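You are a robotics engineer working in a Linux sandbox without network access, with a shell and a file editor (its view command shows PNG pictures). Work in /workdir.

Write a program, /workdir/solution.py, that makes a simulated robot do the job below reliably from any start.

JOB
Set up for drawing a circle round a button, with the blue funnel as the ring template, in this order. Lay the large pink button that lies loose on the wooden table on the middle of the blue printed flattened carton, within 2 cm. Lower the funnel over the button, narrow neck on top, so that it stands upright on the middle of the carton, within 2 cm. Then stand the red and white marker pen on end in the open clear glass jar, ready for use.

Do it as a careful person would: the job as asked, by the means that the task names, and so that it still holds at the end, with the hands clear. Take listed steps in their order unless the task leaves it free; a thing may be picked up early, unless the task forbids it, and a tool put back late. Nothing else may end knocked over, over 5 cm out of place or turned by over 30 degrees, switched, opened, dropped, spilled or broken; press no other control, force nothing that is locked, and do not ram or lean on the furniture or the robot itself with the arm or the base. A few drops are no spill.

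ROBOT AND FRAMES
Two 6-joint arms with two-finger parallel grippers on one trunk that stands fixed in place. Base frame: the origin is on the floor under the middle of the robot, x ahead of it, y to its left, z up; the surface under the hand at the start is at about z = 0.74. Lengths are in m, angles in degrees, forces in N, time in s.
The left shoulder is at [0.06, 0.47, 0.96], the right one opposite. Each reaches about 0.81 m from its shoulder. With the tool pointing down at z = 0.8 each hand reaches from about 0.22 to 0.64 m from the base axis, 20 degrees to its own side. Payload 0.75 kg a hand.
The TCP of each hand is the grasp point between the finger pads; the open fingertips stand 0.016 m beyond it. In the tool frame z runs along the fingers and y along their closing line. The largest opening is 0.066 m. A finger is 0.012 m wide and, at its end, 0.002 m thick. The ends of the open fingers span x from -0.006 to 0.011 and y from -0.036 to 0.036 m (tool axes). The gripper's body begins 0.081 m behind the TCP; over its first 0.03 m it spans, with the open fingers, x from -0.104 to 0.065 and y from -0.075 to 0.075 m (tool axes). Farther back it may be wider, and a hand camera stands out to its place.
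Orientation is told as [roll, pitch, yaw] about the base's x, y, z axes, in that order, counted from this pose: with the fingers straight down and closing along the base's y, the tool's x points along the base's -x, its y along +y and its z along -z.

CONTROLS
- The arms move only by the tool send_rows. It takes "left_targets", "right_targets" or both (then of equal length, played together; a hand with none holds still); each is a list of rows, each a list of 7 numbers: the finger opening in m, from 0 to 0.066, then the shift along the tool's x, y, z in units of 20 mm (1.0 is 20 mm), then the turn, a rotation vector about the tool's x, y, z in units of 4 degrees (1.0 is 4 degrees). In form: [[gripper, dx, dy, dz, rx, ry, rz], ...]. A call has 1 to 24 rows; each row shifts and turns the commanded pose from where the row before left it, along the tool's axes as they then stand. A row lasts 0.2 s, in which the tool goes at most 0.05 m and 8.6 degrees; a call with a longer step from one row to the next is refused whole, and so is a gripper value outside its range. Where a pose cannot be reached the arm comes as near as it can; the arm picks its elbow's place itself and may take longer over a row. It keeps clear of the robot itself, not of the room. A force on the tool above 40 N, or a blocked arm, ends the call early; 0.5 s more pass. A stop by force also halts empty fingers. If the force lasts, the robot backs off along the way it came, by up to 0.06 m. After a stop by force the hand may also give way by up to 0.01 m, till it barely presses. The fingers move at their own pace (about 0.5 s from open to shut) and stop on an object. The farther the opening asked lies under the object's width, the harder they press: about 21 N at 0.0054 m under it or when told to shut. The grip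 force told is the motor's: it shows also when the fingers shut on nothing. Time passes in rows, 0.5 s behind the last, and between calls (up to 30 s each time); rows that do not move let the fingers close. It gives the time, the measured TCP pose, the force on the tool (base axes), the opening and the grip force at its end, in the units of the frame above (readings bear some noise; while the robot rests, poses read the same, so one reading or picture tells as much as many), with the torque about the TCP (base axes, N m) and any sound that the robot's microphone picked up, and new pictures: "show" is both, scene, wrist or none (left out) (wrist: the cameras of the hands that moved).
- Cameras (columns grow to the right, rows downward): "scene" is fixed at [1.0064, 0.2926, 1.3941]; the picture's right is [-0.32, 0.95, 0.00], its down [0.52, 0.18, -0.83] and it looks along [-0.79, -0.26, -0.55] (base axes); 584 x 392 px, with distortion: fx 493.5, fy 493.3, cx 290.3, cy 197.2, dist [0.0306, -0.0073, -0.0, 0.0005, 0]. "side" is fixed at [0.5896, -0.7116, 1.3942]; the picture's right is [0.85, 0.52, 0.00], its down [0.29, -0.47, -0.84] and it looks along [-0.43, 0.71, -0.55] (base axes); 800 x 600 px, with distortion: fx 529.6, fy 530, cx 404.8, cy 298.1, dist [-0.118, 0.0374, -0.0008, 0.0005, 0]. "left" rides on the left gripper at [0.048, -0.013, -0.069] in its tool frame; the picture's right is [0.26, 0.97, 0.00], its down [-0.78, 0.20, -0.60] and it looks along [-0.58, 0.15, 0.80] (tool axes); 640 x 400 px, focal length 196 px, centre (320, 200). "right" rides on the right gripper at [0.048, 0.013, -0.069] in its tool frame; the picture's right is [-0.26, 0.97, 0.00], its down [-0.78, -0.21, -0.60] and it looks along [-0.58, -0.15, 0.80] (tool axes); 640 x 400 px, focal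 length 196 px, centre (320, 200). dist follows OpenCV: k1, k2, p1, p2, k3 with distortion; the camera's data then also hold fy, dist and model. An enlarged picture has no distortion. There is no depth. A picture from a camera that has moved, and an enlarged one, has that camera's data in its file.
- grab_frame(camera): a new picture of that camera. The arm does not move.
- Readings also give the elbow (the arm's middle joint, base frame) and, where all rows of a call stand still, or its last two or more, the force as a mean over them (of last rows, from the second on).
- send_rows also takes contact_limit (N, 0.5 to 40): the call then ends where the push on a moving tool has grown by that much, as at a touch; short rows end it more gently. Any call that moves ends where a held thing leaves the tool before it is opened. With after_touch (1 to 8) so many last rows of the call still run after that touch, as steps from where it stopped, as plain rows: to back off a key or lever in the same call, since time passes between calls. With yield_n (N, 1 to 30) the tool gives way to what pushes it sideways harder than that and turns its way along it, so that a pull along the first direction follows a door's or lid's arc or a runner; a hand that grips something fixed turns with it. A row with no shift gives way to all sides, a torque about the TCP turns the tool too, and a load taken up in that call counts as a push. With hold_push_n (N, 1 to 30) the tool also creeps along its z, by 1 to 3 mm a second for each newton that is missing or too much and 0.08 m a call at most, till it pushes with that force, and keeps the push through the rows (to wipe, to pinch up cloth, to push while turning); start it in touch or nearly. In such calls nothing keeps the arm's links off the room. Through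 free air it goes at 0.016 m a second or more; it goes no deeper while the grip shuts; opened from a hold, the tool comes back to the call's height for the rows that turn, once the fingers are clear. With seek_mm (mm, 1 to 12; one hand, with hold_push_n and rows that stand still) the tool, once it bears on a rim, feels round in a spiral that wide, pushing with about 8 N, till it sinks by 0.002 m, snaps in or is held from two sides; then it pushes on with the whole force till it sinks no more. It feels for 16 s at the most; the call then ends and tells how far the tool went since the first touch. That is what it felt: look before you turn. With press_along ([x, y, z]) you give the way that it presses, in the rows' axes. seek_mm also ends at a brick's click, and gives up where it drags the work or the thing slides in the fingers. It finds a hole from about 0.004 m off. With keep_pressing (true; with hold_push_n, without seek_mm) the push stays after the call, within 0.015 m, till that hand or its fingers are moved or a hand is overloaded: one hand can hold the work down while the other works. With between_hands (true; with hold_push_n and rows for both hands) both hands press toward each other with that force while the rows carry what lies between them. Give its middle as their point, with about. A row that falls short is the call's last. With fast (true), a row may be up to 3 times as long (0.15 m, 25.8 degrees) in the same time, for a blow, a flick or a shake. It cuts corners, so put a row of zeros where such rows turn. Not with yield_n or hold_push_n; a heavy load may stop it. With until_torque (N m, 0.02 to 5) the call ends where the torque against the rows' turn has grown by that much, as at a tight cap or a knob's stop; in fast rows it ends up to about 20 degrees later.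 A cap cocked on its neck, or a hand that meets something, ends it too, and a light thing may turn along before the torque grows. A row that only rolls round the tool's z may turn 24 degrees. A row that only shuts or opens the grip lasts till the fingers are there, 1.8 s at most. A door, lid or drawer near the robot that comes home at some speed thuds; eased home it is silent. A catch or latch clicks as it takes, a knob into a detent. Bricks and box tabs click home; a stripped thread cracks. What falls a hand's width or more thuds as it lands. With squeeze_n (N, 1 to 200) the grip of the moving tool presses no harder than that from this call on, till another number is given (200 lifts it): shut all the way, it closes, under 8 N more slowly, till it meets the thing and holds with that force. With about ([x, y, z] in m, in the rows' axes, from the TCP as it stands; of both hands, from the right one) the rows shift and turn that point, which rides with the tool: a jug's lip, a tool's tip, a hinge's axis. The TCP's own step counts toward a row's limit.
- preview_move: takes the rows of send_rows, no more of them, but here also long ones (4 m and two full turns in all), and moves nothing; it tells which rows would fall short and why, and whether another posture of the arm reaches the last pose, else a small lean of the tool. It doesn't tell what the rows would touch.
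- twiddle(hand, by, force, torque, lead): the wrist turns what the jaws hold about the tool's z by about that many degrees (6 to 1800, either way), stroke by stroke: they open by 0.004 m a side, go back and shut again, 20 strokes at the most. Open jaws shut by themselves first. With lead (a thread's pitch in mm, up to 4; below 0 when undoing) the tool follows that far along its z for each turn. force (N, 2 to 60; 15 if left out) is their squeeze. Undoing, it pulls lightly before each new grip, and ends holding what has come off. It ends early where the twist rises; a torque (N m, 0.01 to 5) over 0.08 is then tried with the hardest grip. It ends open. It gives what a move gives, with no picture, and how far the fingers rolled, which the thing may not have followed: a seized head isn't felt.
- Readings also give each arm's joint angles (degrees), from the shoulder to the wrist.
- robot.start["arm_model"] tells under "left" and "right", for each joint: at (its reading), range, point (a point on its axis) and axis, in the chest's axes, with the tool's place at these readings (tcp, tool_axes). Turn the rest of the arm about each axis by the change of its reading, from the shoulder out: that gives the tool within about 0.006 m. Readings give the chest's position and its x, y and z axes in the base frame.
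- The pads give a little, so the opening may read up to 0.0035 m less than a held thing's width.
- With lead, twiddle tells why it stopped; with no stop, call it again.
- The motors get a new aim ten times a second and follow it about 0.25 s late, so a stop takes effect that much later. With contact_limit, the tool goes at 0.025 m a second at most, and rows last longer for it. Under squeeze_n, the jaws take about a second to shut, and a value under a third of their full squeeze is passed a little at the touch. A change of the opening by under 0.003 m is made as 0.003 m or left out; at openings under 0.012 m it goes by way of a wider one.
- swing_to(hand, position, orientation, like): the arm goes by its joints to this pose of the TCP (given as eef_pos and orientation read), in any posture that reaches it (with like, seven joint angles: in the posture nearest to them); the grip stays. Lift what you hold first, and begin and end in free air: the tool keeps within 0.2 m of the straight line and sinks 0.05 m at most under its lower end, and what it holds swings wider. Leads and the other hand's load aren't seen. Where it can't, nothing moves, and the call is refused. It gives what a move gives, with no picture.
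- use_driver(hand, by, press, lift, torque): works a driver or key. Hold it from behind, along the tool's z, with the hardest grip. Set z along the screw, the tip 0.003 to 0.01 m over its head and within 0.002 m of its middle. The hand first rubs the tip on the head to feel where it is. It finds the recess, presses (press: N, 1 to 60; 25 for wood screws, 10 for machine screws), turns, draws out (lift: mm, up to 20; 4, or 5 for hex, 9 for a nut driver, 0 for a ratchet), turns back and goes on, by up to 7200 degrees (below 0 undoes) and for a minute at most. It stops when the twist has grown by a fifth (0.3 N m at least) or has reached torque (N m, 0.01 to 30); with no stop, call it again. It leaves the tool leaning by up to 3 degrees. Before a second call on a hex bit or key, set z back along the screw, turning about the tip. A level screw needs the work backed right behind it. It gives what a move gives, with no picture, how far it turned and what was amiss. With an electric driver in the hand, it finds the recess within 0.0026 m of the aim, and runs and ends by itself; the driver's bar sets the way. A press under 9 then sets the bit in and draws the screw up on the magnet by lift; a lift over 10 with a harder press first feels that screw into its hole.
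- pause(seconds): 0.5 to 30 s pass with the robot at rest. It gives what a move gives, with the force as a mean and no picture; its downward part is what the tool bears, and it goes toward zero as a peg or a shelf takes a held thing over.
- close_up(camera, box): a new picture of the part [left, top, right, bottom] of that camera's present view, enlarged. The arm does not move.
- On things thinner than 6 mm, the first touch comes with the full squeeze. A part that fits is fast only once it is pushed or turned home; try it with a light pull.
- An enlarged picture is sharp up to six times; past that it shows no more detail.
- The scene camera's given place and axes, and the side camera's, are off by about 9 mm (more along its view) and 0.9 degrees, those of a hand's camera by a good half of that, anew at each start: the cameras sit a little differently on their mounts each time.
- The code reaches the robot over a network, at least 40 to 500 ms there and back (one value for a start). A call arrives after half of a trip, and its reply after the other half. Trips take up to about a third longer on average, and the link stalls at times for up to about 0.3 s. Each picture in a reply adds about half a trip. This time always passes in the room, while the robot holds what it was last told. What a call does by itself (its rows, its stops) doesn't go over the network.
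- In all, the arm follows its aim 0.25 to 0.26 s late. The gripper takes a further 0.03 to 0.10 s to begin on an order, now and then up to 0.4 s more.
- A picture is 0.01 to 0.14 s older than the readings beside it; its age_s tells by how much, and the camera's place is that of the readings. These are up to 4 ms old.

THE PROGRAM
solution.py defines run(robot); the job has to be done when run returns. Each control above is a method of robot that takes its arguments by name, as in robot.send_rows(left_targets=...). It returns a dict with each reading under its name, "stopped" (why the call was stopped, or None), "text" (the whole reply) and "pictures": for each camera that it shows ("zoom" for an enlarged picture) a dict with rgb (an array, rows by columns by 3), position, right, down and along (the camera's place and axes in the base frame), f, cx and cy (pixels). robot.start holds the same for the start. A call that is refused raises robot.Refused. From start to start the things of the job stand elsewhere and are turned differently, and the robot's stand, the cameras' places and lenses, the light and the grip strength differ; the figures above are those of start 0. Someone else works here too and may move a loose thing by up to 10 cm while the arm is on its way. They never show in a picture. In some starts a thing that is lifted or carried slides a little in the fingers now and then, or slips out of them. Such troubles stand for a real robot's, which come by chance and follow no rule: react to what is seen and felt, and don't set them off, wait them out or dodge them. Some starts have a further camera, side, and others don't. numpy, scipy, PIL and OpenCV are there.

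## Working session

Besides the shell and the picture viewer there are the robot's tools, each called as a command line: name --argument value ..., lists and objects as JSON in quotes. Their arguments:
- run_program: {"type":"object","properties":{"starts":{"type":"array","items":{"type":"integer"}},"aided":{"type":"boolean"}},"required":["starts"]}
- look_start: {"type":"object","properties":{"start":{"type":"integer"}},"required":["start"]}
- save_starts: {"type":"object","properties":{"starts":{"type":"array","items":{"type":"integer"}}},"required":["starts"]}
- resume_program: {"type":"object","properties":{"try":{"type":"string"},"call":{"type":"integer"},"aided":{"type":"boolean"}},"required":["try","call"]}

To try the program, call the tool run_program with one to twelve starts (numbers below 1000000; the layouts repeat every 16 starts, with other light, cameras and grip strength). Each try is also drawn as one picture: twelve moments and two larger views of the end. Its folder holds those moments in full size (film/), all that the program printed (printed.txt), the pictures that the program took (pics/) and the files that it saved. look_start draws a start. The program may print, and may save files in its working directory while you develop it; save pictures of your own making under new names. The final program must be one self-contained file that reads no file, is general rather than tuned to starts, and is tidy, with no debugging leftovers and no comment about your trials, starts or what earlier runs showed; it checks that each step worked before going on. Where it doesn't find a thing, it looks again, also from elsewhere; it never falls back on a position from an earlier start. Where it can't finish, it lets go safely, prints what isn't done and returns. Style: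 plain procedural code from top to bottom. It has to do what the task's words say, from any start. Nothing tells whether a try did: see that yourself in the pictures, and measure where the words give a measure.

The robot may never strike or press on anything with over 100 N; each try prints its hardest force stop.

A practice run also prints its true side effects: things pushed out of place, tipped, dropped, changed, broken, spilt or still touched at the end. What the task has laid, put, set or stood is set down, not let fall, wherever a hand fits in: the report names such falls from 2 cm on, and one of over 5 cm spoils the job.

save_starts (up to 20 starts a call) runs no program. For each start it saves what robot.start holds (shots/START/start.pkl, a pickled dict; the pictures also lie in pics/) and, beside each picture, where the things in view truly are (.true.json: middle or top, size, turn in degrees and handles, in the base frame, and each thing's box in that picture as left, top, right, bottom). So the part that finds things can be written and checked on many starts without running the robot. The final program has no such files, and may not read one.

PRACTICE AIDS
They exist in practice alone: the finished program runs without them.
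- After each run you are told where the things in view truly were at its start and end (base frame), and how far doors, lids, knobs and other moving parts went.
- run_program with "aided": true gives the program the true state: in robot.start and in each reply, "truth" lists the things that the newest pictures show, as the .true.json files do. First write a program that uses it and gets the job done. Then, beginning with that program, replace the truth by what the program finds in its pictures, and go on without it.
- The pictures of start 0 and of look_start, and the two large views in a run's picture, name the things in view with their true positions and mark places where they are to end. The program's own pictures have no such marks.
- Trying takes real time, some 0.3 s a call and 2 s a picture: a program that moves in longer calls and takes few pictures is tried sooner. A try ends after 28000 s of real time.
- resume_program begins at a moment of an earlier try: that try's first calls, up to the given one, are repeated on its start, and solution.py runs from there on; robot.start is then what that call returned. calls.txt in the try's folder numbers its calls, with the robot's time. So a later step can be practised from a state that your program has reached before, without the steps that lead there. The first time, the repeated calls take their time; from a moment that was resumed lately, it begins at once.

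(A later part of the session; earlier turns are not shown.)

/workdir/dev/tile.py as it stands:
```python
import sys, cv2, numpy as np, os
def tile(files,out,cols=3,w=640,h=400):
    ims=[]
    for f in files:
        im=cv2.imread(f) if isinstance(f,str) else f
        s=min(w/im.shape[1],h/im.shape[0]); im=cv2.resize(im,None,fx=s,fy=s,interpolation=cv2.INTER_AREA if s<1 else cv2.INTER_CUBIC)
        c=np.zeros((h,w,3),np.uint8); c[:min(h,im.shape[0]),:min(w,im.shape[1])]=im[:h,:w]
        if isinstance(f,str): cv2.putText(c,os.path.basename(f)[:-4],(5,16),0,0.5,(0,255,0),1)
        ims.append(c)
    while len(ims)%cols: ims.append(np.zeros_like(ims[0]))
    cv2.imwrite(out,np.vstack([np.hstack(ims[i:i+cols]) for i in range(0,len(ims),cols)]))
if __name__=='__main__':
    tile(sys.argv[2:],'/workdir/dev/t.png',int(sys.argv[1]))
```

View /workdir/dev/t.png

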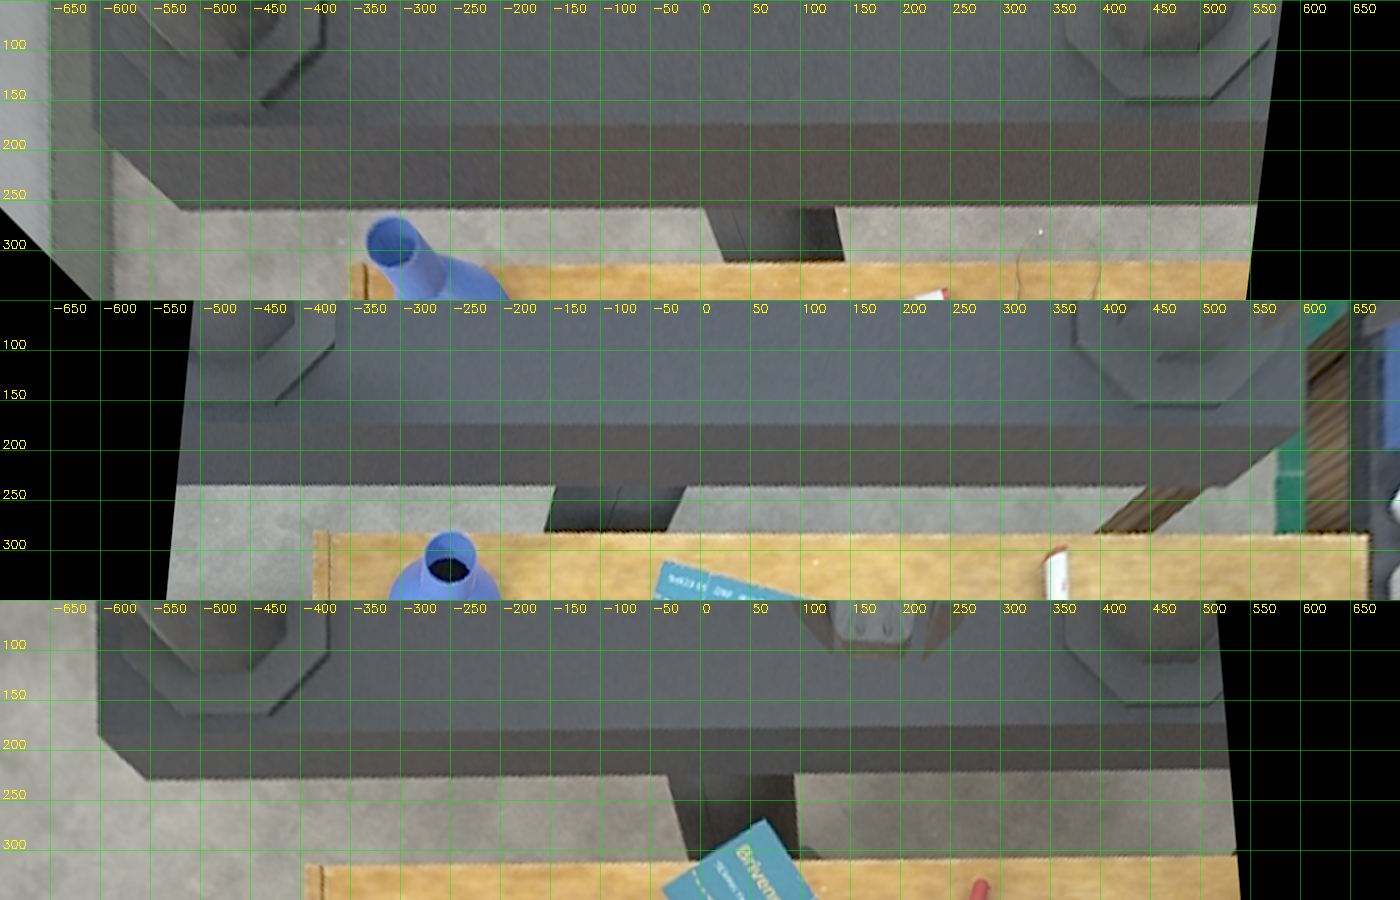

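```bash
cd /workdir
mkdir -p dev/src dev/tests && cat > dev/src/10_base.py <<'E'
"""Lay the button on the carton, lower the funnel over it and stand the pen in the jar.

The wood grain of the table serves as a calibration target: matching it between the
scene camera and the hand cameras gives the errors of the cameras and of the joint
readings. Things are then found by fitting their known shapes to fresh pictures.
Lengths are in metres and angles in degrees.
"""
from types import SimpleNamespace

import cv2
import numpy as np
from scipy.spatial.transform import Rotation

TABLE = 0.74
UP = np.array([0.0, 0.0, 1.0])
WORK_AREA = (0.15, 0.78, -0.52, 0.60)  # x from, x to, y from, y to

# ---------------------------------------------------------------- geometry


def rot_y(degrees):
    c, s = np.cos(np.radians(degrees)), np.sin(np.radians(degrees))
    return np.array([[c, 0, s], [0, 1, 0], [-s, 0, c]])


def rot_z(degrees):
    c, s = np.cos(np.radians(degrees)), np.sin(np.radians(degrees))
    return np.array([[c, -s, 0], [s, c, 0], [0, 0, 1]])


def rot_vec(degrees):
    return cv2.Rodrigues(np.radians(np.asarray(degrees, float)))[0]


def turn_of(R):
    return Rotation.from_matrix(R).as_rotvec(degrees=True)


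def norm(v):
    return np.linalg.norm(v, axis=-1)


def unit(v):
    return v / np.maximum(norm(v), 1e-9)[..., None]


def heading(v):
    return np.degrees(np.arctan2(v[1], v[0]))


def level(degrees):
    """Horizontal unit vectors with these headings."""
    a = np.radians(degrees)
    return np.stack([np.cos(a), np.sin(a), np.zeros_like(a)], -1)


def at_height(point, z):
    return np.array([point[0], point[1], z])


# ---------------------------------------------------------------- arm kinematics

HANDS = ("right", "left")
MIRROR = {"right": 1, "left": -1}
SHOULDER = {"right": np.array([0.06, -0.47, 0.96]), "left": np.array([0.06, 0.47, 0.96])}
UPPER_ARM = np.array([0.06, 0.0, 0.3])
FOREARM = 0.3
WRIST_TO_TCP = 0.1997
JOINT_MIN = np.array([-100, -80, 10, -165, 14, -168])
JOINT_MAX = np.array([100, 68, 165, 165, 120, 168])


def arm_frames(hand, q):
    """Elbow, wrist, TCP and tool axes for six joint angles."""
    m = MIRROR[hand]
    base = rot_z(m * q[0])
    elbow = SHOULDER[hand] + base @ rot_y(q[1]) @ UPPER_ARM
    forearm = base @ rot_y(q[1] + q[2])
    wrist = elbow + FOREARM * forearm[:, 2]
    R = forearm @ rot_z(m * q[3]) @ rot_y(q[4]) @ rot_z(m * q[5])
    return elbow, wrist, wrist + WRIST_TO_TCP * R[:, 2], R


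def tool_pose(hand, q):
    return arm_frames(hand, q)[2:]


def joints_for(hand, p, R):
    """Joint angles of the elbow-up posture for a tool pose, or None if it is out of reach."""
    m = MIRROR[hand]
    w = p - WRIST_TO_TCP * R[:, 2] - SHOULDER[hand]
    upper, span, out = norm(UPPER_ARM), norm(w), np.hypot(w[0], w[1])
    cosine = (upper ** 2 + span ** 2 - FOREARM ** 2) / (2 * upper * span)
    if abs(cosine) > 1:
        return None
    lean = np.arctan2(out, w[2]) - np.arccos(cosine)
    forearm = np.degrees(np.arctan2(out - upper * np.sin(lean), w[2] - upper * np.cos(lean)))
    shoulder = np.degrees(lean - np.arctan2(UPPER_ARM[0], UPPER_ARM[2]))
    M = (rot_z(heading(w)) @ rot_y(forearm)).T @ R
    q = np.array([m * heading(w), shoulder, forearm - shoulder, m * heading(M[:, 2]),
                  np.degrees(np.arccos(np.clip(M[2, 2], -1, 1))), m * heading((-M[2, 0], M[2, 1]))])
    return q if np.all(q >= JOINT_MIN) and np.all(q <= JOINT_MAX) else None


def tool_axes(azimuth, tilt, flipped=False):
    """Fingers leaning by tilt towards azimuth; the hand camera trails unless flipped."""
    return rot_z(azimuth) @ rot_y(180 - tilt) @ rot_z(180 if flipped else 0)
E
cat > dev/src/20_camera.py <<'E'


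# ---------------------------------------------------------------- cameras


def read_joints(reply, hand):
    return np.delete(np.array(reply[hand + "_joint angles"], float), 2)


def new_view(s, camera, picture):
    """A picture with its camera's data, placed as the calibration tells."""
    axes = np.array([picture["right"], picture["down"], picture["along"]], float).T
    view = SimpleNamespace(
        camera=camera, rgb=picture["rgb"], f=picture["f"], centre=np.array([picture["cx"], picture["cy"]]),
        told_C=np.array(picture["position"], float), told_R=Rotation.from_matrix(axes).as_matrix(),
        joints=read_joints(s.reply, camera) if camera in HANDS else None)
    view.C, view.R = camera_pose(s.errors, view)
    return view


def camera_pose(errors, view):
    """True place and axes of a view's camera, given the errors of mounts and readings."""
    mount = errors[view.camera + " mount"]
    C, R = view.told_C + view.told_R @ mount[3:], view.told_R @ rot_vec(mount[:3])
    if view.camera in HANDS:
        told_p, told_R = tool_pose(view.camera, view.joints)
        true_p, true_R = tool_pose(view.camera, view.joints + errors[view.camera + " joints"])
        change = true_R @ told_R.T
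        C, R = true_p + change @ (C - told_p), change @ R
    return C + UP * errors["height"], R


def project(view, points):
    local = (points - view.C) @ view.R
    return local[..., :2] / np.maximum(local[..., 2:], 1e-3) * view.f + view.centre


def camera_rays(view, pixels):
    flat = (np.asarray(pixels, float) - view.centre) / view.f
    return np.concatenate([flat, np.ones_like(flat[..., :1])], -1)


def meet_plane(C, rays, z):
    return C + rays * ((z - C[2]) / np.minimum(rays[..., 2], -1e-6))[..., None]


def sample(image, pixels):
    """Image values at an array of pixel positions; zero outside the picture."""
    flat = np.clip(pixels, -9, 9999).astype(np.float32).reshape(-1, 2)
    count = len(flat)
    flat = np.pad(flat, ((0, -count % 1024), (0, 0))).reshape(-1, 1024, 2)
    values = cv2.remap(image, flat, None, cv2.INTER_LINEAR)
    return values.reshape(-1, *image.shape[2:])[:count].reshape(*pixels.shape[:-1], *image.shape[2:])


def grid(area, step, z):
    x, y = np.meshgrid(np.arange(area[0], area[1], step), np.arange(area[2], area[3], step), indexing="ij")
    return np.stack([x, y, np.full_like(x, z)], -1)


def blur(image, sigma):
    return cv2.GaussianBlur(image.astype(np.float32), (0, 0), sigma)


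def grab(s, hand):
    return new_view(s, hand, s.robot.grab_frame(camera=hand)["pictures"][hand])


def enlarge(s, camera, box):
    reply = s.robot.close_up(camera=camera, box=[int(round(edge)) for edge in box])
    return new_view(s, camera, reply["pictures"]["zoom"])


def colour_masks(rgb):
    """Which pixels have the colours of the table and of the things."""
    hsv = cv2.cvtColor(cv2.GaussianBlur(rgb, (0, 0), 0.8), cv2.COLOR_RGB2HSV)
    hue, saturation, value = hsv.transpose(2, 0, 1).astype(int)
    return {"wood": (hue >= 8) & (hue <= 27) & (saturation > 50) & (value > 65)}


# ---------------------------------------------------------------- calibration on the wood grain

MAP_STEP = 0.0015
MAP_POINTS = grid(WORK_AREA, MAP_STEP, TABLE)
ERROR_SPREADS = {
    "height": np.array([0.003]),
    "scene mount": np.array([0.6] * 3 + [0.008] * 3),
    "right mount": np.array([0.4] * 3 + [0.004] * 3),
    "left mount": np.array([0.4] * 3 + [0.004] * 3),
    "right joints": np.array([0.7, 0.5, 0.7, 2.0, 2.5, 2.5]),
    "left joints": np.array([0.7, 0.5, 0.7, 2.0, 2.5, 2.5]),
}


def grain_from_above(view):
    """The fine pattern of the bare wood in a view, laid on the map, and where it is valid."""
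    wood = colour_masks(view.rgb)["wood"].astype(np.uint8)
    kernel = np.ones((5, 5), np.uint8)
    wood = cv2.erode(cv2.morphologyEx(wood, cv2.MORPH_CLOSE, kernel), kernel, borderValue=0)
    tone = np.log(view.rgb[..., :2].astype(np.float32).sum(-1) + 20)
    tone, wood = sample(np.dstack([tone, wood]), project(view, MAP_POINTS)).transpose(2, 0, 1)
    valid = (wood > 0.99).astype(np.float32)
    fine, coarse = (blur(tone * valid, sigma) / (blur(valid, sigma) + 1e-6) for sigma in (1, 5))
    return np.tanh((fine - coarse) / 0.04) * valid, valid


def make_map(s, tiles):
    total = weight = 0
    for tile in tiles:
        grain, valid = grain_from_above(tile)
        inside = cv2.distanceTransform(valid.astype(np.uint8), cv2.DIST_L2, 3)
        total, weight = total + grain * inside, weight + inside
    s.map = SimpleNamespace(grain=total / (weight + 1e-6), valid=weight > 0, C=tiles[0].C, R=tiles[0].R)


def match_grain(s, view, search, stride, half=17):
    """Rays of the view, in its camera's axes, and the map points that show the same wood."""
    grain, valid = grain_from_above(view)
    usable = s.map.valid & (cv2.blur(valid, (2 * half + 1,) * 2) > 0.8)
    usable &= norm(MAP_POINTS - view.C) < 2.2 * (view.C[2] - TABLE)
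    padded, grain = np.pad(s.map.grain, half + search), np.pad(grain, half)
    seen, mapped = [], []
    for i, j in np.argwhere(usable[::stride, ::stride]) * stride:
        size = 2 * half + 1
        fit = cv2.matchTemplate(padded[i:i + size + 2 * search, j:j + size + 2 * search],
                                grain[i:i + size, j:j + size], cv2.TM_CCOEFF_NORMED)
        a, b = np.unravel_index(fit.argmax(), fit.shape)
        if fit[a, b] > 0.4 and 0 < min(a, b) and max(a, b) < 2 * search:
            before, after = fit[[a - 1, a], [b, b - 1]], fit[[a + 1, a], [b, b + 1]]
            shift = np.array([a, b]) - search + (after - before) / (4 * fit[a, b] - 2 * (after + before) + 1e-6)
            seen.append(MAP_POINTS[i, j])
            mapped.append(MAP_POINTS[i, j] + np.append(shift * MAP_STEP, 0))
    return (np.reshape(seen, (-1, 3)) - view.C) @ view.R, np.reshape(mapped, (-1, 3))


def jacobian(misfit, x):
    base = misfit(x)
    return base, np.stack([(misfit(x + 1e-3 * step) - base) / 1e-3 for step in np.eye(len(x))], -1)


def robust_step(misfit, slope, x, tolerance):
    """Gauss-Newton step for point misfits, with x in units of its spread and outliers played down."""
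    weight = 1 / (1 + (norm(misfit) / tolerance) ** 2 / 2) / tolerance
    A = (slope * weight[:, None, None]).reshape(-1, len(x))
    return -np.linalg.solve(A.T @ A + np.eye(len(x)), A.T @ (misfit * weight[:, None]).ravel() + x)


def register(s, view):
    """Match a hand camera's view with the map and keep the matches that agree on one pose."""
    random = np.random.default_rng(0)
    trial = SimpleNamespace(**vars(view))
    for search, stride, tolerance in ((38, 16, 0.003), (8, 12, 0.0015), (4, 12, 0.001)):
        rays, points = match_grain(s, trial, search, stride)
        if len(rays) < 15:
            return False

        def pose(x):
            return trial.C + 0.02 * x[3:], rot_vec(3 * x[:3]) @ trial.R

        def misfit(x):
            C, R = pose(x)
            return (meet_plane(C, rays @ R.T, TABLE) - points)[:, :2]

        x = np.zeros(6)
        miss, slope = jacobian(misfit, x)
        picks = [random.choice(len(rays), 3, replace=False) for _ in range(200)]
        guesses = [robust_step(miss[k] * 1e-2, slope[k] * 1e-2, x, tolerance * 1e-2 * 30) for k in picks]
        x = max(guesses, key=lambda guess: np.sum(norm(miss + slope @ guess) < 2 * tolerance))
        for _ in range(5):
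            x = x + robust_step(*jacobian(misfit, x), x, tolerance)
        good = np.flatnonzero(norm(misfit(x)) < 2 * tolerance)
        trial.C, trial.R = pose(x)
    if len(good) < max(25, len(rays) / 2):
        return False
    good = random.permutation(good)[:40]
    s.matches.append((view, rays[good], (points[good] - s.map.C) @ s.map.R))
    return True


def adjust_errors(s):
    """Find the errors of mounts and joint readings that best explain all matches so far."""
    spreads = np.concatenate(list(ERROR_SPREADS.values()))
    cuts = np.cumsum([len(spread) for spread in ERROR_SPREADS.values()])[:-1]

    def errors_of(x):
        return dict(zip(ERROR_SPREADS, np.split(x * spreads, cuts)))

    def misfit(x):
        errors = errors_of(x)
        scene_C, scene_R = camera_pose(errors, s.scene)
        parts = []
        for view, rays, scene_rays in s.matches:
            C, R = camera_pose(errors, view)
            parts.append(meet_plane(C, rays @ R.T, TABLE) - meet_plane(scene_C, scene_rays @ scene_R.T, TABLE))
        return np.concatenate(parts)[:, :2]

    x = np.concatenate(list(s.errors.values())) / spreads
    for tolerance in (0.02, 0.005, 0.002, 0.002):
        x = x + robust_step(*jacobian(misfit, x), x, tolerance)
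    s.errors = errors_of(x)
    return np.median(norm(misfit(x)))
E
cat > dev/src/40_motion.py <<'E'


# ---------------------------------------------------------------- moving the arms

OPEN = 0.066
PARKED = np.array([72.0, -30.0, 112.0, 0.0, 98.0, 0.0])


def joints_now(s, hand):
    return read_joints(s.reply, hand) + s.errors[hand + " joints"]


def pose_now(s, hand):
    p, R = tool_pose(hand, joints_now(s, hand))
    return p + UP * s.errors["height"], R


def friction_band(hand, q):
    """How far each joint's command leads its reading while the joint falls and while it rises."""
    reach = norm((tool_pose(hand, q)[0] - SHOULDER[hand])[:2])
    return (np.array([-0.15, min(0.4 - 3.6 * reach, -0.3), -0.5, -0.25, -0.35, -0.15]),
            np.array([0.15, 0.85 - 0.9 * reach, 0.3, 0.25, 0.35, 0.15]))


def follow(s, hand, path, step=0.03, boost=0.9, rest=1, **options):
    """Run through a list of joint angles, leading each joint by its friction. False if stopped."""
    q, lead = joints_now(s, hand), s.lead[hand]
    start, offset = q, s.errors[hand + " joints"]
    aim, rows, travel = tool_pose(hand, q - offset + lead), [], np.zeros(6)
    for goal in path:
        change = goal - q
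        low, high = friction_band(hand, goal)
        needed = np.where(change > 0, high, low)
        lead = lead + (needed - lead) * boost * np.clip(np.abs(change) / 0.08 - 0.5, 0, 1)
        travel = np.where(travel * change > 0, travel + change, change)
        q, command = goal, goal - offset + lead
        p, R = tool_pose(hand, command)
        shift, turn = p - aim[0], turn_of(aim[1].T @ R)
        count = int(max(norm(shift) / step, norm(turn) / min(8, 250 * step))) + 1
        for k in range(count):
            axes = aim[1] @ rot_vec(turn * k / count)
            rows.append([s.opening[hand], *(axes.T @ shift / count / 0.02), *(turn / count / 4)])
        aim = p, R
    rows += [[s.opening[hand], 0, 0, 0, 0, 0, 0]] * rest
    for first in range(0, len(rows), 24):
        batch = np.round(rows[first:first + 24], 5).tolist()
        s.reply = s.robot.send_rows(**{hand + "_targets": batch}, **options)
        if s.reply["stopped"]:
            s.lead[hand] = np.zeros(6)
            return False
    low, high = friction_band(hand, q)
    lead = np.clip(command - read_joints(s.reply, hand), low, high)
    s.lead[hand] = np.where(np.abs(travel) > 3, np.where(travel > 0, high, low), lead)
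    return True


def settle(s, hand, p, R, tolerance=0.001):
    """Correct what friction has left of the way to a pose. Tells the distance that remains."""
    goal = joints_for(hand, p - UP * s.errors["height"], R)
    for attempt in range(8):
        p_now, R_now = pose_now(s, hand)
        miss = max(norm(p - p_now), 0.0012 * norm(turn_of(R_now.T @ R)))
        if miss < tolerance or attempt == 7 or not follow(s, hand, [goal], boost=0.6, rest=0):
            return miss


def joint_line(a, b, step=4.0):
    return list(np.linspace(a, b, int(np.abs(b - a).max() / step) + 2)[1:])
E
cat > dev/src/60_job.py <<'E'


# ---------------------------------------------------------------- survey

SURVEY_POSTURES = np.array([
    [42, 0, 85, 0, 95, 0],
    [50, 25, 60, 0, 75, -85],
    [32, 15, 78, 25, 60, -160],
    [22, 10, 80, -25, 75, 80],
    [30, 28, 60, 0, 62, 160],
    [55, 5, 88, -30, 75, 60],
], float)


def scene_tiles(s):
    """Enlarged pictures of those ninths of the scene camera's view that show the work area."""
    height, width = s.scene.rgb.shape[:2]
    cells = np.floor(project(s.scene, grid(WORK_AREA, 0.02, TABLE)).reshape(-1, 2) / (width / 3, height / 3))
    tiles = []
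    for column, row in np.ndindex(3, 3):
        if np.sum(np.all(cells == (column, row), axis=1)) >= 20:
            box = (np.array([column, row] * 2) + (-0.04, -0.04, 1.04, 1.04)) / 3
            tiles.append(enlarge(s, "scene", np.clip(box, 0, 1) * (width, height, width, height)))
    return tiles


def new_state(robot):
    s = SimpleNamespace(robot=robot, reply=robot.start, matches=[], things={},
                        errors={name: np.zeros_like(spread) for name, spread in ERROR_SPREADS.items()},
                        lead={hand: np.zeros(6) for hand in HANDS}, opening={hand: OPEN for hand in HANDS})
    s.scene = new_view(s, "scene", robot.start["pictures"]["scene"])
    return s
E
cat > dev/tests/rec.py <<'E'


# ======== DEV RECORDER
import pickle, time, traceback
class Rec:
    def __init__(self, robot):
        self.r=robot; self.start=robot.start; self.Refused=robot.Refused; self.log=[('start',{},robot.start)]
    def __getattr__(self, name):
        def call(**kw):
            out=getattr(self.r,name)(**kw); self.log.append((name,kw,{k:v for k,v in out.items() if k!='text'})); return out
        return call
np.set_printoptions(suppress=True,linewidth=200,precision=4)
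E
cat > dev/tests/t1.py <<'E'
def run(robot):
    robot=Rec(robot); extra={}
    try:
        s=new_state(robot)
        for h in HANDS: follow(s,h,joint_line(joints_now(s,h),PARKED))
        tiles=scene_tiles(s); make_map(s,tiles); views=[]
        for h in HANDS:
            for q in SURVEY_POSTURES:
                follow(s,h,joint_line(joints_now(s,h),q),rest=2); v=grab(s,h); views.append(v); ok=register(s,v)
                if not ok: print('no match',h,q)
            follow(s,h,joint_line(joints_now(s,h),PARKED))
        print('misfit',adjust_errors(s)); 
        for k,v in s.errors.items(): print(k,v)
        extra=dict(tiles=tiles,views=views,errors=s.errors,matches=s.matches,scene=s.scene)
        for h,p,R in (('right',[0.6,-0.12,0.93],tool_axes(33,30)),('right',[0.3,-0.25,0.93],tool_axes(33,0)),('left',[0.3,0.25,0.93],tool_axes(50,40))):
            p=np.array(p); q=joints_for(h,p,R); follow(s,h,joint_line(joints_now(s,h),q)); n=len(robot.log); e0=(pose_now(s,h)[0]-p)*1e3
            m=settle(s,h,p,R); print('settle',e0.round(1),len(robot.log)-n,round(m*1e3,1))
            for d in ([0,0,-0.02],[0.003,-0.002,0]):
                p=p+d; n=len(robot.log); follow(s,h,[joints_for(h,p-UP*s.errors['height'],R)]); e0=(pose_now(s,h)[0]-p)*1e3; m=settle(s,h,p,R); print('   settle',e0.round(1),len(robot.log)-n-1,round(m*1e3,1))
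            follow(s,h,joint_line(joints_now(s,h),PARKED))
    finally:
        pickle.dump((robot.log,extra),open('log.pkl','wb'))
E
cat > dev/build.py <<'E'
import sys,glob
src=''.join(open(f).read() for f in sorted(glob.glob('/workdir/dev/src/*.py')))
open('/workdir/dev/sol.py','w').write(src)
if len(sys.argv)>1 and sys.argv[1]!='final':
    src+=open('/workdir/dev/tests/rec.py').read()+open(f'/workdir/dev/tests/{sys.argv[1]}.py').read()
if len(sys.argv)>1: open('/workdir/solution.py','w').write(src)
E
python3 dev/build.py t1; cd dev; python3 -c "
from sol import *
np.set_printoptions(suppress=True,precision=3)
for q in list(SURVEY_POSTURES)+[PARKED]:
    p,R=tool_pose('right',q); look=R@[-0.58,-0.15,0.8]; print(p,R[:,2],meet_plane(p+R@[.048,0,-.069],look,TABLE))
Q=list(SURVEY_POSTURES); Q=[PARKED]+Q+[PARKED]
print(min(tool_pose('right',q)[0][2] for a,b in zip(Q,Q[1:]) for q in joint_line(a,b)))
"
```

```text
[ 0.327 -0.23   1.086] [-0. -0. -1.] [ 0.567 -0.118  0.74 ]
[ 0.412 -0.05   1.045] [ 0.22   0.262 -0.94 ] [0.358 0.285 0.74 ]
[ 0.468 -0.129  1.057] [ 0.195  0.553 -0.81 ] [0.268 0.14  0.74 ]
[ 0.52  -0.372  1.07 ] [ 0.393 -0.282 -0.875] [ 0.853 -0.918  0.74 ]
[ 0.574 -0.173  1.034] [ 0.433  0.25  -0.866] [ 0.542 -0.198  0.74 ]
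[ 0.385 -0.174  1.068] [ 0.519 -0.101 -0.849] [ 1.211 -0.383  0.74 ]
[ 0.122 -0.281  1.092] [ 0.  0. -1.] [ 0.276 -0.061  0.74 ]
1.0342405599655227
```

```bash
cd /workdir/dev && cat > e10.py <<'E'
from sol import *
np.set_printoptions(suppress=True,precision=3,linewidth=150)
rng=np.random.default_rng(0)
cam={'right':np.array([.048,.013,-.069]),'left':np.array([.048,-.013,-.069])}
sp=np.r_[ERROR_SPREADS['right joints'],ERROR_SPREADS['right mount'],ERROR_SPREADS['left joints'],ERROR_SPREADS['left mount'],0.003,0.02,0.02,1,0.02]
def model(x,h,q,camera):
    v=x*sp; e=v[:12] if h=='right' else v[12:24]
    p,R=tool_pose(h,q+e[:6])
    if camera: p=p+R@(cam[h]+e[9:12]); R=R@rot_vec(e[6:9])
    G=rot_z(v[27]); p=G@(p+UP*v[24]-[.4,0,.74])*(1+v[28])+[v[25],v[26],0]
    return p,G@R
def J(h,q,camera):
    R0=model(np.zeros(29),h,q,camera)[1]
    def f(x): p,R=model(x,h,q,camera); return np.r_[p,turn_of(R@R0.T)]
    return jacobian(f,np.zeros(29))[1]
C=[]
while len(C)<400:
    q=np.round(rng.uniform([15,-10,50,-60,35,-160],[65,45,120,60,110,160])/5)*5
    p,R=tool_pose('right',q); look=R@[-0.58,-0.15,0.8]; c=p+R@cam['right']; t=meet_plane(c,look,TABLE)
    if not(0.96<p[2]<0.99 and 0.27<p[0]<0.56 and -0.35<p[1]<-0.02): continue
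    if look[2]>-0.8 or R[2,2]>-0.77 or not(0.4<t[0]<0.6 and -0.25<t[1]<-0.02): continue
    W=np.r_[[1/0.0005]*3,[1/0.1]*3][:,None]
    A=np.vstack([J(h,q,1)*W for h in HANDS]); C.append((q,A.T@A,p,t))
T=[J('right',joints_for('right',np.array(p),R),0) for p,R in (([.6,-.12,.755],tool_axes(33,30)),([.3,-.25,.8],tool_axes(33,20)),([.35,.08,.8],tool_axes(60,25)))]
T+=[J('left',joints_for('left',np.array(p),R),0) for p,R in (([.3,.3,.755],tool_axes(-60,40)),([.5,.3,.88],tool_axes(30,45,True)))]
T=np.array(T)[:,:3]
def cost(k):
    P=np.linalg.inv(np.eye(29)+sum(C[i][1] for i in k)); return np.sqrt(np.einsum('tai,ij,taj->ta',T,P,T))*1e3
for n in (4,5,6):
    k=list(range(n))
    for it in range(3):
        for j in range(n):
            k[j]=min(range(len(C)),key=lambda i:(cost(k[:j]+[i]+k[j+1:])**2).sum())
    print(n,cost(k).ravel().round(1))
    for i in sorted(k,key=lambda i:C[i][0][5]): print('   ',C[i][0],C[i][2],C[i][3])
E
OMP_NUM_THREADS=1 python3 e10.py
```

```text
Traceback (most recent call last):
  File "/workdir/dev/e10.py", line 24, in <module>
    T=[J('right',joints_for('right',np.array(p),R),0) for p,R in (([.6,-.12,.755],tool_axes(33,30)),([.3,-.25,.8],tool_axes(33,20)),([.35,.08,.8],tool_axes(60,25)))]
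       ~^^^^^^^^^^^^^^^^^^^^^^^^^^^^^^^^^^^^^^^^^^^^^
  File "/workdir/dev/e10.py", line 13, in J
    R0=model(np.zeros(29),h,q,camera)[1]
       ~~~~~^^^^^^^^^^^^^^^^^^^^^^^^^
  File "/workdir/dev/e10.py", line 8, in model
    p,R=tool_pose(h,q+e[:6])
                    ~^~~~~~
TypeError: unsupported operand type(s) for +: 'NoneType' and 'float'
```

```bash
cd /workdir/dev && python3 -c "
import sol
from sol import *
sol.JOINT_MIN=np.full(6,-999); sol.JOINT_MAX=np.full(6,999)
np.set_printoptions(suppress=True,precision=1)
for p,R in (([.6,-.12,.755],tool_axes(33,30)),([.3,-.25,.8],tool_axes(33,20)),([.35,.08,.8],tool_axes(60,25))): print(joints_for('right',np.array(p),R))
for p,R in (([.3,.3,.755],tool_axes(-60,40)),([.5,.3,.88],tool_axes(30,45,True))): print(joints_for('left',np.array(p),R))
for r in (0.2,0.3,0.4,0.5,0.6,0.65,0.7):
  print(r,[None if (q:=joints_for('right',np.array([.06+r,-.47,.755]),tool_axes(0,t))) is None else q[[1,2,4]].round().tolist()+[float(q[3].round())] for t in (0,15,30,45)])
"
```

```text
[32.9 56.3 63.3  0.1 30.3 -0.1]
[ 45.    9.2 140.5 -21.   11.5  31.9]
[62.5 49.3 66.2 -1.7 39.6  3.6]
[  18.5   24.6  154.3  137.6   39.1 -178.8]
[ 37.1  22.3 107.9 -60.9  48.2 -70.7]
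0.2 [[11.0, 153.0, 16.0, 0.0], [10.0, 163.0, 8.0, 180.0], [20.0, -189.0, 41.0, 180.0], [48.0, -185.0, 88.0, 180.0]]
0.3 [[20.0, 132.0, 28.0, 0.0], [17.0, 143.0, 5.0, 0.0], [19.0, 152.0, 21.0, 180.0], [29.0, -201.0, 52.0, 180.0]]
0.4 [[31.0, 109.0, 40.0, 0.0], [27.0, 121.0, 17.0, 0.0], [26.0, 132.0, 7.0, 180.0], [30.0, 139.0, 34.0, 180.0]]
0.5 [[45.0, 80.0, 55.0, 0.0], [38.0, 96.0, 31.0, 0.0], [35.0, 108.0, 6.0, 0.0], [36.0, 117.0, 19.0, 180.0]]
0.6 [[71.0, 27.0, 81.0, 0.0], [55.0, 62.0, 48.0, 0.0], [49.0, 80.0, 22.0, 0.0], [47.0, 92.0, 4.0, 180.0]]
0.65 [None, [71.0, 29.0, 65.0, 0.0], [58.0, 60.0, 32.0, 0.0], [54.0, 76.0, 5.0, 0.0]]
0.7 [None, None, [75.0, 26.0, 50.0, 0.0], [64.0, 55.0, 16.0, 0.0]]
```

```bash
cd /workdir/dev && sed -i 's/(\[.3,-.25,.8\],tool_axes(33,20))/([.3,-.25,.8],tool_axes(33,0))/; s/(\[.3,.3,.755\],tool_axes(-60,40))/([.3,.3,.755],tool_axes(100,40))/' e10.py && sed -i 's/JOINT_MIN = np.array(\[-100, -80, 10, -165, 14, -168\])/JOINT_MIN = np.array([-100, -80, 24, -160, 16, -168])/; s/JOINT_MAX = np.array(\[100, 68, 165, 165, 120, 168\])/JOINT_MAX = np.array([100, 68, 160, 160, 120, 168])/' src/10_base.py && python3 build.py && OMP_NUM_THREADS=1 python3 e10.py
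```

```text
4 [0.4 0.4 0.6 0.4 0.5 0.5 0.6 0.4 0.5 0.5 0.5 0.5 0.4 0.4 0.5]
    [  50.   40.   55.  -35.   85. -150.] [ 0.495 -0.129  0.961] [ 0.449 -0.234  0.74 ]
    [ 65.  15.  95. -40.  75. -35.] [ 0.348 -0.146  0.975] [ 0.468 -0.047  0.74 ]
    [ 15.   5. 105.  25.  80. -10.] [ 0.366 -0.302  0.972] [ 0.473 -0.204  0.74 ]
    [ 25.  35.  65.  35.  60. 160.] [ 0.553 -0.131  0.962] [ 0.427 -0.033  0.74 ]
5 [0.4 0.4 0.6 0.4 0.4 0.5 0.5 0.4 0.5 0.4 0.4 0.5 0.4 0.4 0.5]
    [  50.   40.   55.  -35.   85. -150.] [ 0.495 -0.129  0.961] [ 0.449 -0.234  0.74 ]
    [  15.   10.   95.   10.   50. -145.] [ 0.523 -0.319  0.989] [ 0.476 -0.138  0.74 ]
    [ 65.  15.  95. -40.  75. -35.] [ 0.348 -0.146  0.975] [ 0.468 -0.047  0.74 ]
    [ 20.  -0. 115.  40.  50.  35.] [ 0.401 -0.241  0.973] [ 0.539 -0.226  0.74 ]
    [ 35.  35.  65.  35.  60. 130.] [ 0.487 -0.05   0.962] [ 0.416 -0.029  0.74 ]
6 [0.3 0.3 0.5 0.3 0.3 0.4 0.5 0.4 0.4 0.4 0.4 0.4 0.3 0.3 0.4]
    [  50.   40.   55.  -35.   85. -150.] [ 0.495 -0.129  0.961] [ 0.449 -0.234  0.74 ]
    [ 60.  10. 105. -40.  75. -45.] [ 0.351 -0.214  0.962] [ 0.43  -0.161  0.74 ]
    [ 15.   5. 105.  25.  80. -10.] [ 0.366 -0.302  0.972] [ 0.473 -0.204  0.74 ]
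    [ 15.  40.  50.  35.  95. 105.] [ 0.534 -0.225  0.988] [ 0.44  -0.248  0.74 ]
    [ 65.   5. 105. -25.  40. 150.] [ 0.309 -0.065  0.989] [ 0.452 -0.149  0.74 ]
    [ 25.  35.  65.  35.  60. 160.] [ 0.553 -0.131  0.962] [ 0.427 -0.033  0.74 ]
```

```bash
cd /workdir/dev && python3 - <<'E'
s=open('src/60_job.py').read()
a=s.index('SURVEY_POSTURES = np.array(['); b=s.index('], float)')
s=s[:a]+'''SURVEY_POSTURES = np.array([
    [50, 40, 55, -35, 85, -150],
    [65, 15, 95, -40, 75, -35],
    [15, 5, 105, 25, 80, -10],
    [15, 40, 50, 35, 95, 105],
    [25, 35, 65, 35, 60, 160],
'''+s[b:]
open('src/60_job.py','w').write(s)
s=open('src/20_camera.py').read()
s=s.replace("guesses = [robust_step(miss[k] * 1e-2, slope[k] * 1e-2, x, tolerance * 1e-2 * 30) for k in picks]","guesses = [gauss_newton(miss[k], slope[k], x, np.full(3, 1 / tolerance)) for k in picks]")
a=s.index('def robust_step'); b=s.index('def register')
s=s[:a]+'''def gauss_newton(miss, slope, x, weight):
    """One step towards less miss in weighted points; x counts in units of its own spread."""
    A = (slope * weight[:, None, None]).reshape(-1, len(x))
    return x - np.linalg.solve(A.T @ A + np.eye(len(x)), A.T @ (miss * weight[:, None]).ravel() + x)


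def robust_fit(misfit, x, tolerances):
    for tolerance in tolerances:
        miss, slope = jacobian(misfit, x)
        x = gauss_newton(miss, slope, x, 1 / (1 + (norm(miss) / tolerance) ** 2 / 2) / tolerance)
    return x


'''+s[b:]
s=s.replace('''        for _ in range(5):
            x = x + robust_step(*jacobian(misfit, x), x, tolerance)
''','''        x = robust_fit(misfit, x, [tolerance] * 5)
''')
s=s.replace('''    x = np.concatenate(list(s.errors.values())) / spreads
    for tolerance in (0.02, 0.005, 0.002, 0.002):
        x = x + robust_step(*jacobian(misfit, x), x, tolerance)
''','''    x = robust_fit(misfit, np.concatenate(list(s.errors.values())) / spreads, (0.02, 0.005, 0.002, 0.002))
''')
open('src/20_camera.py','w').write(s)
s=open('tests/t1.py').read()
s=s.replace("('left',[0.3,0.25,0.93],tool_axes(50,40))","('left',[0.35,0.25,0.93],tool_axes(50,40))")
open('tests/t1.py','w').write(s)
E
python3 build.py t1; python3 -c "
from sol import *
Q=list(SURVEY_POSTURES); Q=[PARKED]+Q+[PARKED]
print([round(min(tool_pose('right',q)[0][2] for q in joint_line(a,b)),3) for a,b in zip(Q,Q[1:])])
for h,p,R in (('right',[0.6,-0.12,0.93],tool_axes(33,30)),('right',[0.3,-0.25,0.93],tool_axes(33,0)),('left',[0.35,0.25,0.93],tool_axes(50,40))): print(joints_for(h,np.array(p),R))
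"
```

```text
[np.float64(0.961), np.float64(0.962), np.float64(0.946), np.float64(0.974), np.float64(0.962), np.float64(0.969)]
[ 3.29398878e+01  4.22633318e+01  5.51525001e+01  3.78422759e-02
  5.25841878e+01 -7.50515071e-02]
[ 4.25104471e+01 -8.11079965e-01  1.16727798e+02 -1.28898584e-15
  6.40832820e+01  9.51044708e+00]
[ 56.90378147  12.62701676 108.85042742 -39.31839523  76.07788067
 122.7864597 ]
```

run_program --starts '[1,15]' --aided true

```text
start 1: the program ran to its end; ended at 166 s after 82 calls; force stops 0; side effects: none; picture: runs/006_start1/film.png
truly, at the start (base frame, m): large button middle [0.59, -0.127, 0.742], turned 8.0 degrees; blue flattened carton middle [0.321, 0.015, 0.742], turned 35.0 degrees; wide funnel middle [0.264, -0.257, 0.777], turned -43.0 degrees; marker pen middle [0.259, 0.238, 0.749], turned 117.0 degrees; glass storage jar middle [0.365, 0.242, 0.806], turned -21.0 degrees; bag of safety pins middle [0.556, 0.205, 0.747], turned 90.0 degrees
truly, at the end (base frame, m): large button middle [0.59, -0.127, 0.742], turned 8.0 degrees; blue flattened carton middle [0.321, 0.015, 0.742], turned 35.0 degrees; wide funnel middle [0.264, -0.257, 0.777], turned -43.0 degrees; marker pen middle [0.259, 0.238, 0.749], turned 117.0 degrees; glass storage jar middle [0.365, 0.242, 0.806], turned -21.0 degrees
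misfit 0.0006464929911831386
height [0.0006]
scene mount [ 0.2596  0.3755 -0.2028  0.0073  0.0039  0.0074]
right mount [ 0.1448  0.0089  0.0508 -0.0004  0.0036  0.0017]
left mount [-0.4082  0.0651  0.0044  0.0009 -0.0015 -0.0033]
right joints [ 0.9442  0.0208  0.2664 -3.9508 -1.9508  1.1442]
left joints [ 0.4186  0.6176 -1.3332 -0.2089 -1.1394  1.1888]
settle [0.8 3.6 1.2] 3 0.9
   settle [-0.1  1.3  8.6] 7 1.3
   settle [-1.2 -1.5 -0.3] 3 0.9
settle [-2.3  3.1  0.9] 4 0.6
   settle [1.2 0.8 0.5] 3 0.8
   settle [-0.5  0.  -0.4] 0 0.7
settle [-0.1 -4.4  0.1] 5 0.9
   settle [ 1.  -1.1  4.1] 4 1.0
   settle [-0.6 -0.   0.4] 0 0.7

start 15: the program ran to its end; ended at 186 s after 92 calls; force stops 0; side effects: none; picture: runs/006_start15/film.png
truly, at the start (base frame, m): large button middle [0.577, -0.097, 0.742], turned 139.0 degrees; blue flattened carton middle [0.391, 0.003, 0.742], turned -30.0 degrees; wide funnel middle [0.338, -0.236, 0.777], turned -169.0 degrees; marker pen middle [0.395, 0.361, 0.749], turned -108.0 degrees; glass storage jar middle [0.517, 0.238, 0.806], turned 165.0 degrees
truly, at the end (base frame, m): large button middle [0.577, -0.097, 0.742], turned 139.0 degrees; blue flattened carton middle [0.391, 0.003, 0.742], turned -30.0 degrees; wide funnel middle [0.338, -0.236, 0.777], turned -169.0 degrees; marker pen middle [0.395, 0.361, 0.749], turned -108.0 degrees; glass storage jar middle [0.517, 0.238, 0.806], turned 165.0 degrees
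misfit 0.00043365383087716307
height [-0.0015]
scene mount [ 0.1314 -0.112  -0.7067  0.0083 -0.0047 -0.001 ]
right mount [ 0.1626 -0.12   -0.1412 -0.0031  0.0046  0.0089]
left mount [ 0.1507 -0.0198 -0.0607 -0.0056  0.0018  0.0055]
right joints [ 1.0705  0.0924 -0.2521 -2.3557 -1.22   -2.7365]
left joints [ 0.019   0.1324 -0.5631 -0.1909  0.5574  3.3207]
settle [ 0.8  3.9 -3.7] 7 1.8
   settle [-2.1 -0.3  0.2] 7 0.5
   settle [-1.   1.   2.2] 7 1.6
settle [ 1.3  1.2 -0.7] 5 0.7
   settle [ 2.6 -0.1  5.2] 5 0.8
   settle [-1.7 -0.7  0. ] 1 0.7
settle [-1.4 -2.8 -4.2] 6 0.6
   settle [ 0.6 -0.8  4.9] 1 0.8
   settle [-0.8  0.7 -1.9] 1 0.9
```

```bash
cd /workdir/dev && cat > e11.py <<'E'
import pickle,sys
from sol import *
np.set_printoptions(suppress=True,precision=2,linewidth=170,floatmode='fixed')
log,ex=pickle.load(open(sys.argv[1]+'/log.pkl','rb'))
i0=max(i for i,l in enumerate(log) if l[0]=='grab_frame')
h='right'; prev=None; n=0
for name,kw,r in log[i0:]:
    if name!='send_rows' or h+'_targets' not in kw: continue
    q=read_joints(r,h); rows=np.array(kw[h+'_targets'])
    if prev is not None and len(rows)<4:
        p,R=tool_pose(h,prev)
        for row in rows: p=p+R@row[1:4]*0.02; R=R@rot_vec(row[4:]*4)
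        print('dcmd',joints_for(h,p,R)-prev,'dq',q-prev,'F',r[h+'_ft_force'],r['t']); n+=1
        if n>24: break
    else: print('big',q)
    prev=q
E
python3 e11.py ../runs/006_start15
```

```text
big [40.60 27.50 66.80  2.90 63.50  2.30]
big [31.80 43.10 54.10  3.70 54.30  2.50]
dcmd [ 0.14 -2.25  1.50 -1.60 -0.20  0.24] dq [ 0.00  0.00  0.60 -1.30 -0.20  0.00] F [22.2, 13.7, -0.2] 112.2
dcmd [ 0.10 -0.98  0.50 -0.00 -0.05  0.16] dq [ 0.00 -0.90  1.10 -0.50 -0.20  0.70] F [26.3, 16.0, 0.9] 113.1
dcmd [ 0.08 -0.08 -0.72  0.50  0.48 -0.54] dq [ 0.10 -0.10 -0.30  0.40  0.50 -0.20] F [1.3, 0.0, -6.0] 114.0
dcmd [-0.03  0.02 -0.29  0.09 -0.43 -0.34] dq [ 0.00  0.00 -0.30  0.40 -0.20 -0.70] F [-0.7, 0.0, -5.9] 115.0
dcmd [-0.03  0.02  0.01 -0.42 -0.15  0.36] dq [ 0.00 -0.10  0.00 -0.20 -0.50  0.00] F [14.9, 10.4, -2.2] 115.9
dcmd [-0.03  1.32  0.04 -0.11  0.54  0.36] dq [ 0.00  0.00  0.00 -0.20  0.20  0.30] F [-5.3, -3.6, -2.3] 116.8
dcmd [-0.03  0.54  0.01  0.26  0.15  0.06] dq [0.00 0.00 0.00 0.00 0.00 0.60] F [2.7, 1.5, 1.3] 117.9
dcmd [-0.03  1.10  3.02  0.19 -3.65 -0.53] dq [ 0.00  0.50  3.10  0.30 -3.20 -1.00] F [2.8, 1.7, 4.9] 119.0
dcmd [-0.03  0.43 -0.71 -0.35  0.57  0.46] dq [-0.10  0.20  0.00  0.10  0.00  0.10] F [-7.4, -3.3, 2.5] 120.0
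dcmd [ 0.10  0.23 -0.70 -0.31  0.23  0.36] dq [ 0.00  0.50 -0.60 -0.40  0.30  0.60] F [-22.5, -13.6, -1.3] 120.9
dcmd [ 0.08 -1.42 -0.12  0.26 -0.44 -0.27] dq [ 0.10  0.10 -0.70 -0.20  0.30  0.10] F [-11.3, -7.9, -5.6] 121.8
dcmd [-0.03 -0.61  0.71  0.29 -0.44 -0.34] dq [ 0.00  0.00  0.40  0.50 -0.90 -0.50] F [21.7, 14.3, 1.3] 122.8
dcmd [-0.03 -0.37  0.20 -0.38  0.60  0.24] dq [ 0.00 -0.10  0.00 -0.20  0.60 -0.10] F [16.4, 9.8, -3.6] 123.7
dcmd [-0.03 -0.27  0.20 -0.00 -0.42  0.26] dq [ 0.00  0.00  0.00 -0.10  0.10  0.50] F [3.0, 1.8, -4.2] 124.7
dcmd [-0.03 -0.27  0.19  0.21 -0.24 -0.27] dq [ 0.00 -0.20  0.10  0.00 -0.30  0.00] F [24.1, 14.1, -0.6] 125.6
dcmd [-0.47  2.26 -1.30  0.38  0.94 -0.68] dq [-0.30  0.00 -0.40  0.50  0.30 -0.60] F [-20.6, -11.7, -3.7] 126.8
dcmd [-0.08  0.30 -0.19 -0.37  0.07 -0.09] dq [-0.10  0.10 -0.30 -0.10  0.30 -0.30] F [-22.6, -13.5, -1.7] 127.8
dcmd [ 0.02  0.20  0.46 -0.09 -0.51  0.26] dq [-0.10  0.10 -0.20  0.00 -0.10 -0.10] F [-2.7, -1.5, 3.9] 128.7
dcmd [ 0.22  0.10  0.33 -0.08 -0.17  0.31] dq [ 0.00  0.10  0.30 -0.10 -0.40  0.40] F [5.6, 2.5, 5.9] 129.7
dcmd [ 0.12  0.00  0.01  0.02  0.51 -0.16] dq [ 0.20  0.00  0.60 -0.50  0.00  0.40] F [6.7, 3.5, 5.7] 130.6
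dcmd [-0.14 -0.01 -0.70  0.53  0.27 -0.49] dq [ 0.00  0.10 -0.20  0.60  0.30 -0.60] F [-2.9, -2.2, 1.8] 131.5
dcmd [-0.10 -1.04 -0.38 -0.20 -0.03  0.21] dq [-0.10  0.00 -0.30  0.00  0.20  0.00] F [0.4, 0.5, -1.7] 132.5
dcmd [ 0.02 -0.57 -0.10 -0.14 -0.49  0.11] dq [ 0.00  0.00  0.00 -0.20 -0.40  0.20] F [0.2, 0.0, -4.2] 133.4
big [57.10 -3.10 92.10  1.70 81.20  3.20]
big [ 72.50 -30.40 112.90   1.30  98.70   4.10]
big [ 41.20  -0.90 116.80   2.80  65.10  11.90]
dcmd [ 0.42 -0.92  0.01 -0.48  0.91  0.35] dq [ 0.00  0.10  0.10 -0.30  0.30  0.50] F [8.5, 5.6, -0.9] 145.1
dcmd [ 0.24 -0.41 -0.32 -0.15  0.24 -0.24] dq [ 0.30  0.00  0.00 -0.20  0.80  0.00] F [0.5, -1.4, -5.9] 146.0
```

```bash
cd /workdir/dev
cat > e12.py <<'E'
import pickle,json,glob,os
from sol import *
from cam import Cam
np.set_printoptions(suppress=True,precision=2,linewidth=170)
st={k:[] for k in ('button','carton','funnel','red','white','wood')}
for d in sorted(glob.glob('../shots/*')):
    S=pickle.load(open(d+'/start.pkl','rb'))
    for cam,p in S['pictures'].items():
        hsv=cv2.cvtColor(p['rgb'],cv2.COLOR_RGB2HSV).astype(int); H,Sa,V=hsv.transpose(2,0,1)
        w=(H>8)&(H<30)&(Sa>70)&(V>90)
        if w.sum()>5000: st['wood'].append([*np.median(hsv[w],0),d,cam])
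        for t in json.load(open(f'{d}/pics/000_{cam}.true.json'))['things']:
            l,tp,r,b=t['box']; c=hsv[max(tp,0):b+1,max(l,0):r+1].reshape(-1,3); h,s,v=c.T
            if t['name']=='large button' and t['centre'][0]<0.7 and t['centre'][1]<0.2:
                m=((h>140)|(h<3))&(v>90); k='button'
                if m.sum()>=5: c=c[m]; c[:,0]=(c[:,0]+90)%180+90; st[k].append([*np.median(c,0),d,cam])
            if 'carton' in t['name']:
                m=(h>80)&(h<106)&(s>60)&(v>60)
                if m.sum()>300: st['carton'].append([*np.median(c[m],0),d,cam])
            if 'funnel' in t['name']:
                m=(h>102)&(h<130)&(s>80)&(v>60)
                if m.sum()>300: st['funnel'].append([*np.median(c[m],0),d,cam])
            if 'marker' in t['name']:
                m=((h>165)|(h<7))&(s>80)&(v>50)
                if m.sum()>20: e=c[m]; e[:,0]=(e[:,0]+90)%180+90; st['red'].append([*np.median(e,0),d,cam])
                m=(s<55)&(v>130)
                if m.sum()>30: st['white'].append([*np.median(c[m],0),d,cam])
for k,v in st.items():
    a=np.array([x[:3] for x in v],float); print(k,len(a))
    for j in range(3): print('   ','HSV'[j],np.percentile(a[:,j],[0,3,25,50,75,97,100]))
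E
python3 e12.py
```

```text
Traceback (most recent call last):
  File "/workdir/dev/e12.py", line 13, in <module>
    l,tp,r,b=t['box']; c=hsv[max(tp,0):b+1,max(l,0):r+1].reshape(-1,3); h,s,v=c.T
             ~^^^^^^^
KeyError: 'box'
```

```bash
cd /workdir/dev && sed -i "s/            l,tp,r,b=t\['box'\]/            if 'box' not in t: continue\n            l,tp,r,b=t['box']/" e12.py && python3 e12.py && python3 - <<'E'
import pickle
from tile import tile
ims=[]
for st in (1,15):
    log,ex=pickle.load(open(f'../runs/006_start{st}/log.pkl','rb'))
    ims+=[v.rgb[...,::-1] for v in ex['views'][(0 if st==1 else 4):][:(10 if st==1 else 6)]]
tile(ims,'t.png',4,480,300)
E
```

```text
button 119
    H [164. 164. 167. 169. 171. 173. 174.]
    S [ 82.   102.02 139.25 150.5  158.5  167.46 171.  ]
    V [155.   177.08 198.   214.   226.75 248.46 254.  ]
carton 145
    H [ 95.  96.  98.  99.  99. 101. 101.]
    S [118.   124.32 148.   158.   163.   171.68 180.  ]
    V [ 96.   120.32 133.   142.   158.   190.   209.  ]
funnel 146
    H [110. 111. 111. 112. 112. 113. 113.]
    S [137.  148.  157.  164.  169.  178.3 181. ]
    V [ 88.   112.   138.25 155.5  172.75 222.2  251.  ]
red 141
    H [179. 180. 181. 181. 182. 183. 184.]
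    S [129.  140.3 157.  163.  169.  178.8 183. ]
    V [114.  121.1 140.  153.  171.5 213.4 221. ]
white 137
    H [  6.    13.    19.    45.    96.   109.92 130.  ]
    S [ 2.  3. 10. 12. 18. 32. 39.]
    V [166.   176.12 198.5  214.   235.   255.   255.  ]
wood 160
    H [15. 16. 17. 18. 18. 19. 20.]
    S [131.   136.77 148.   153.   158.   167.23 173.  ]
    V [141.   154.   170.75 183.5  198.   233.23 241.  ]
```

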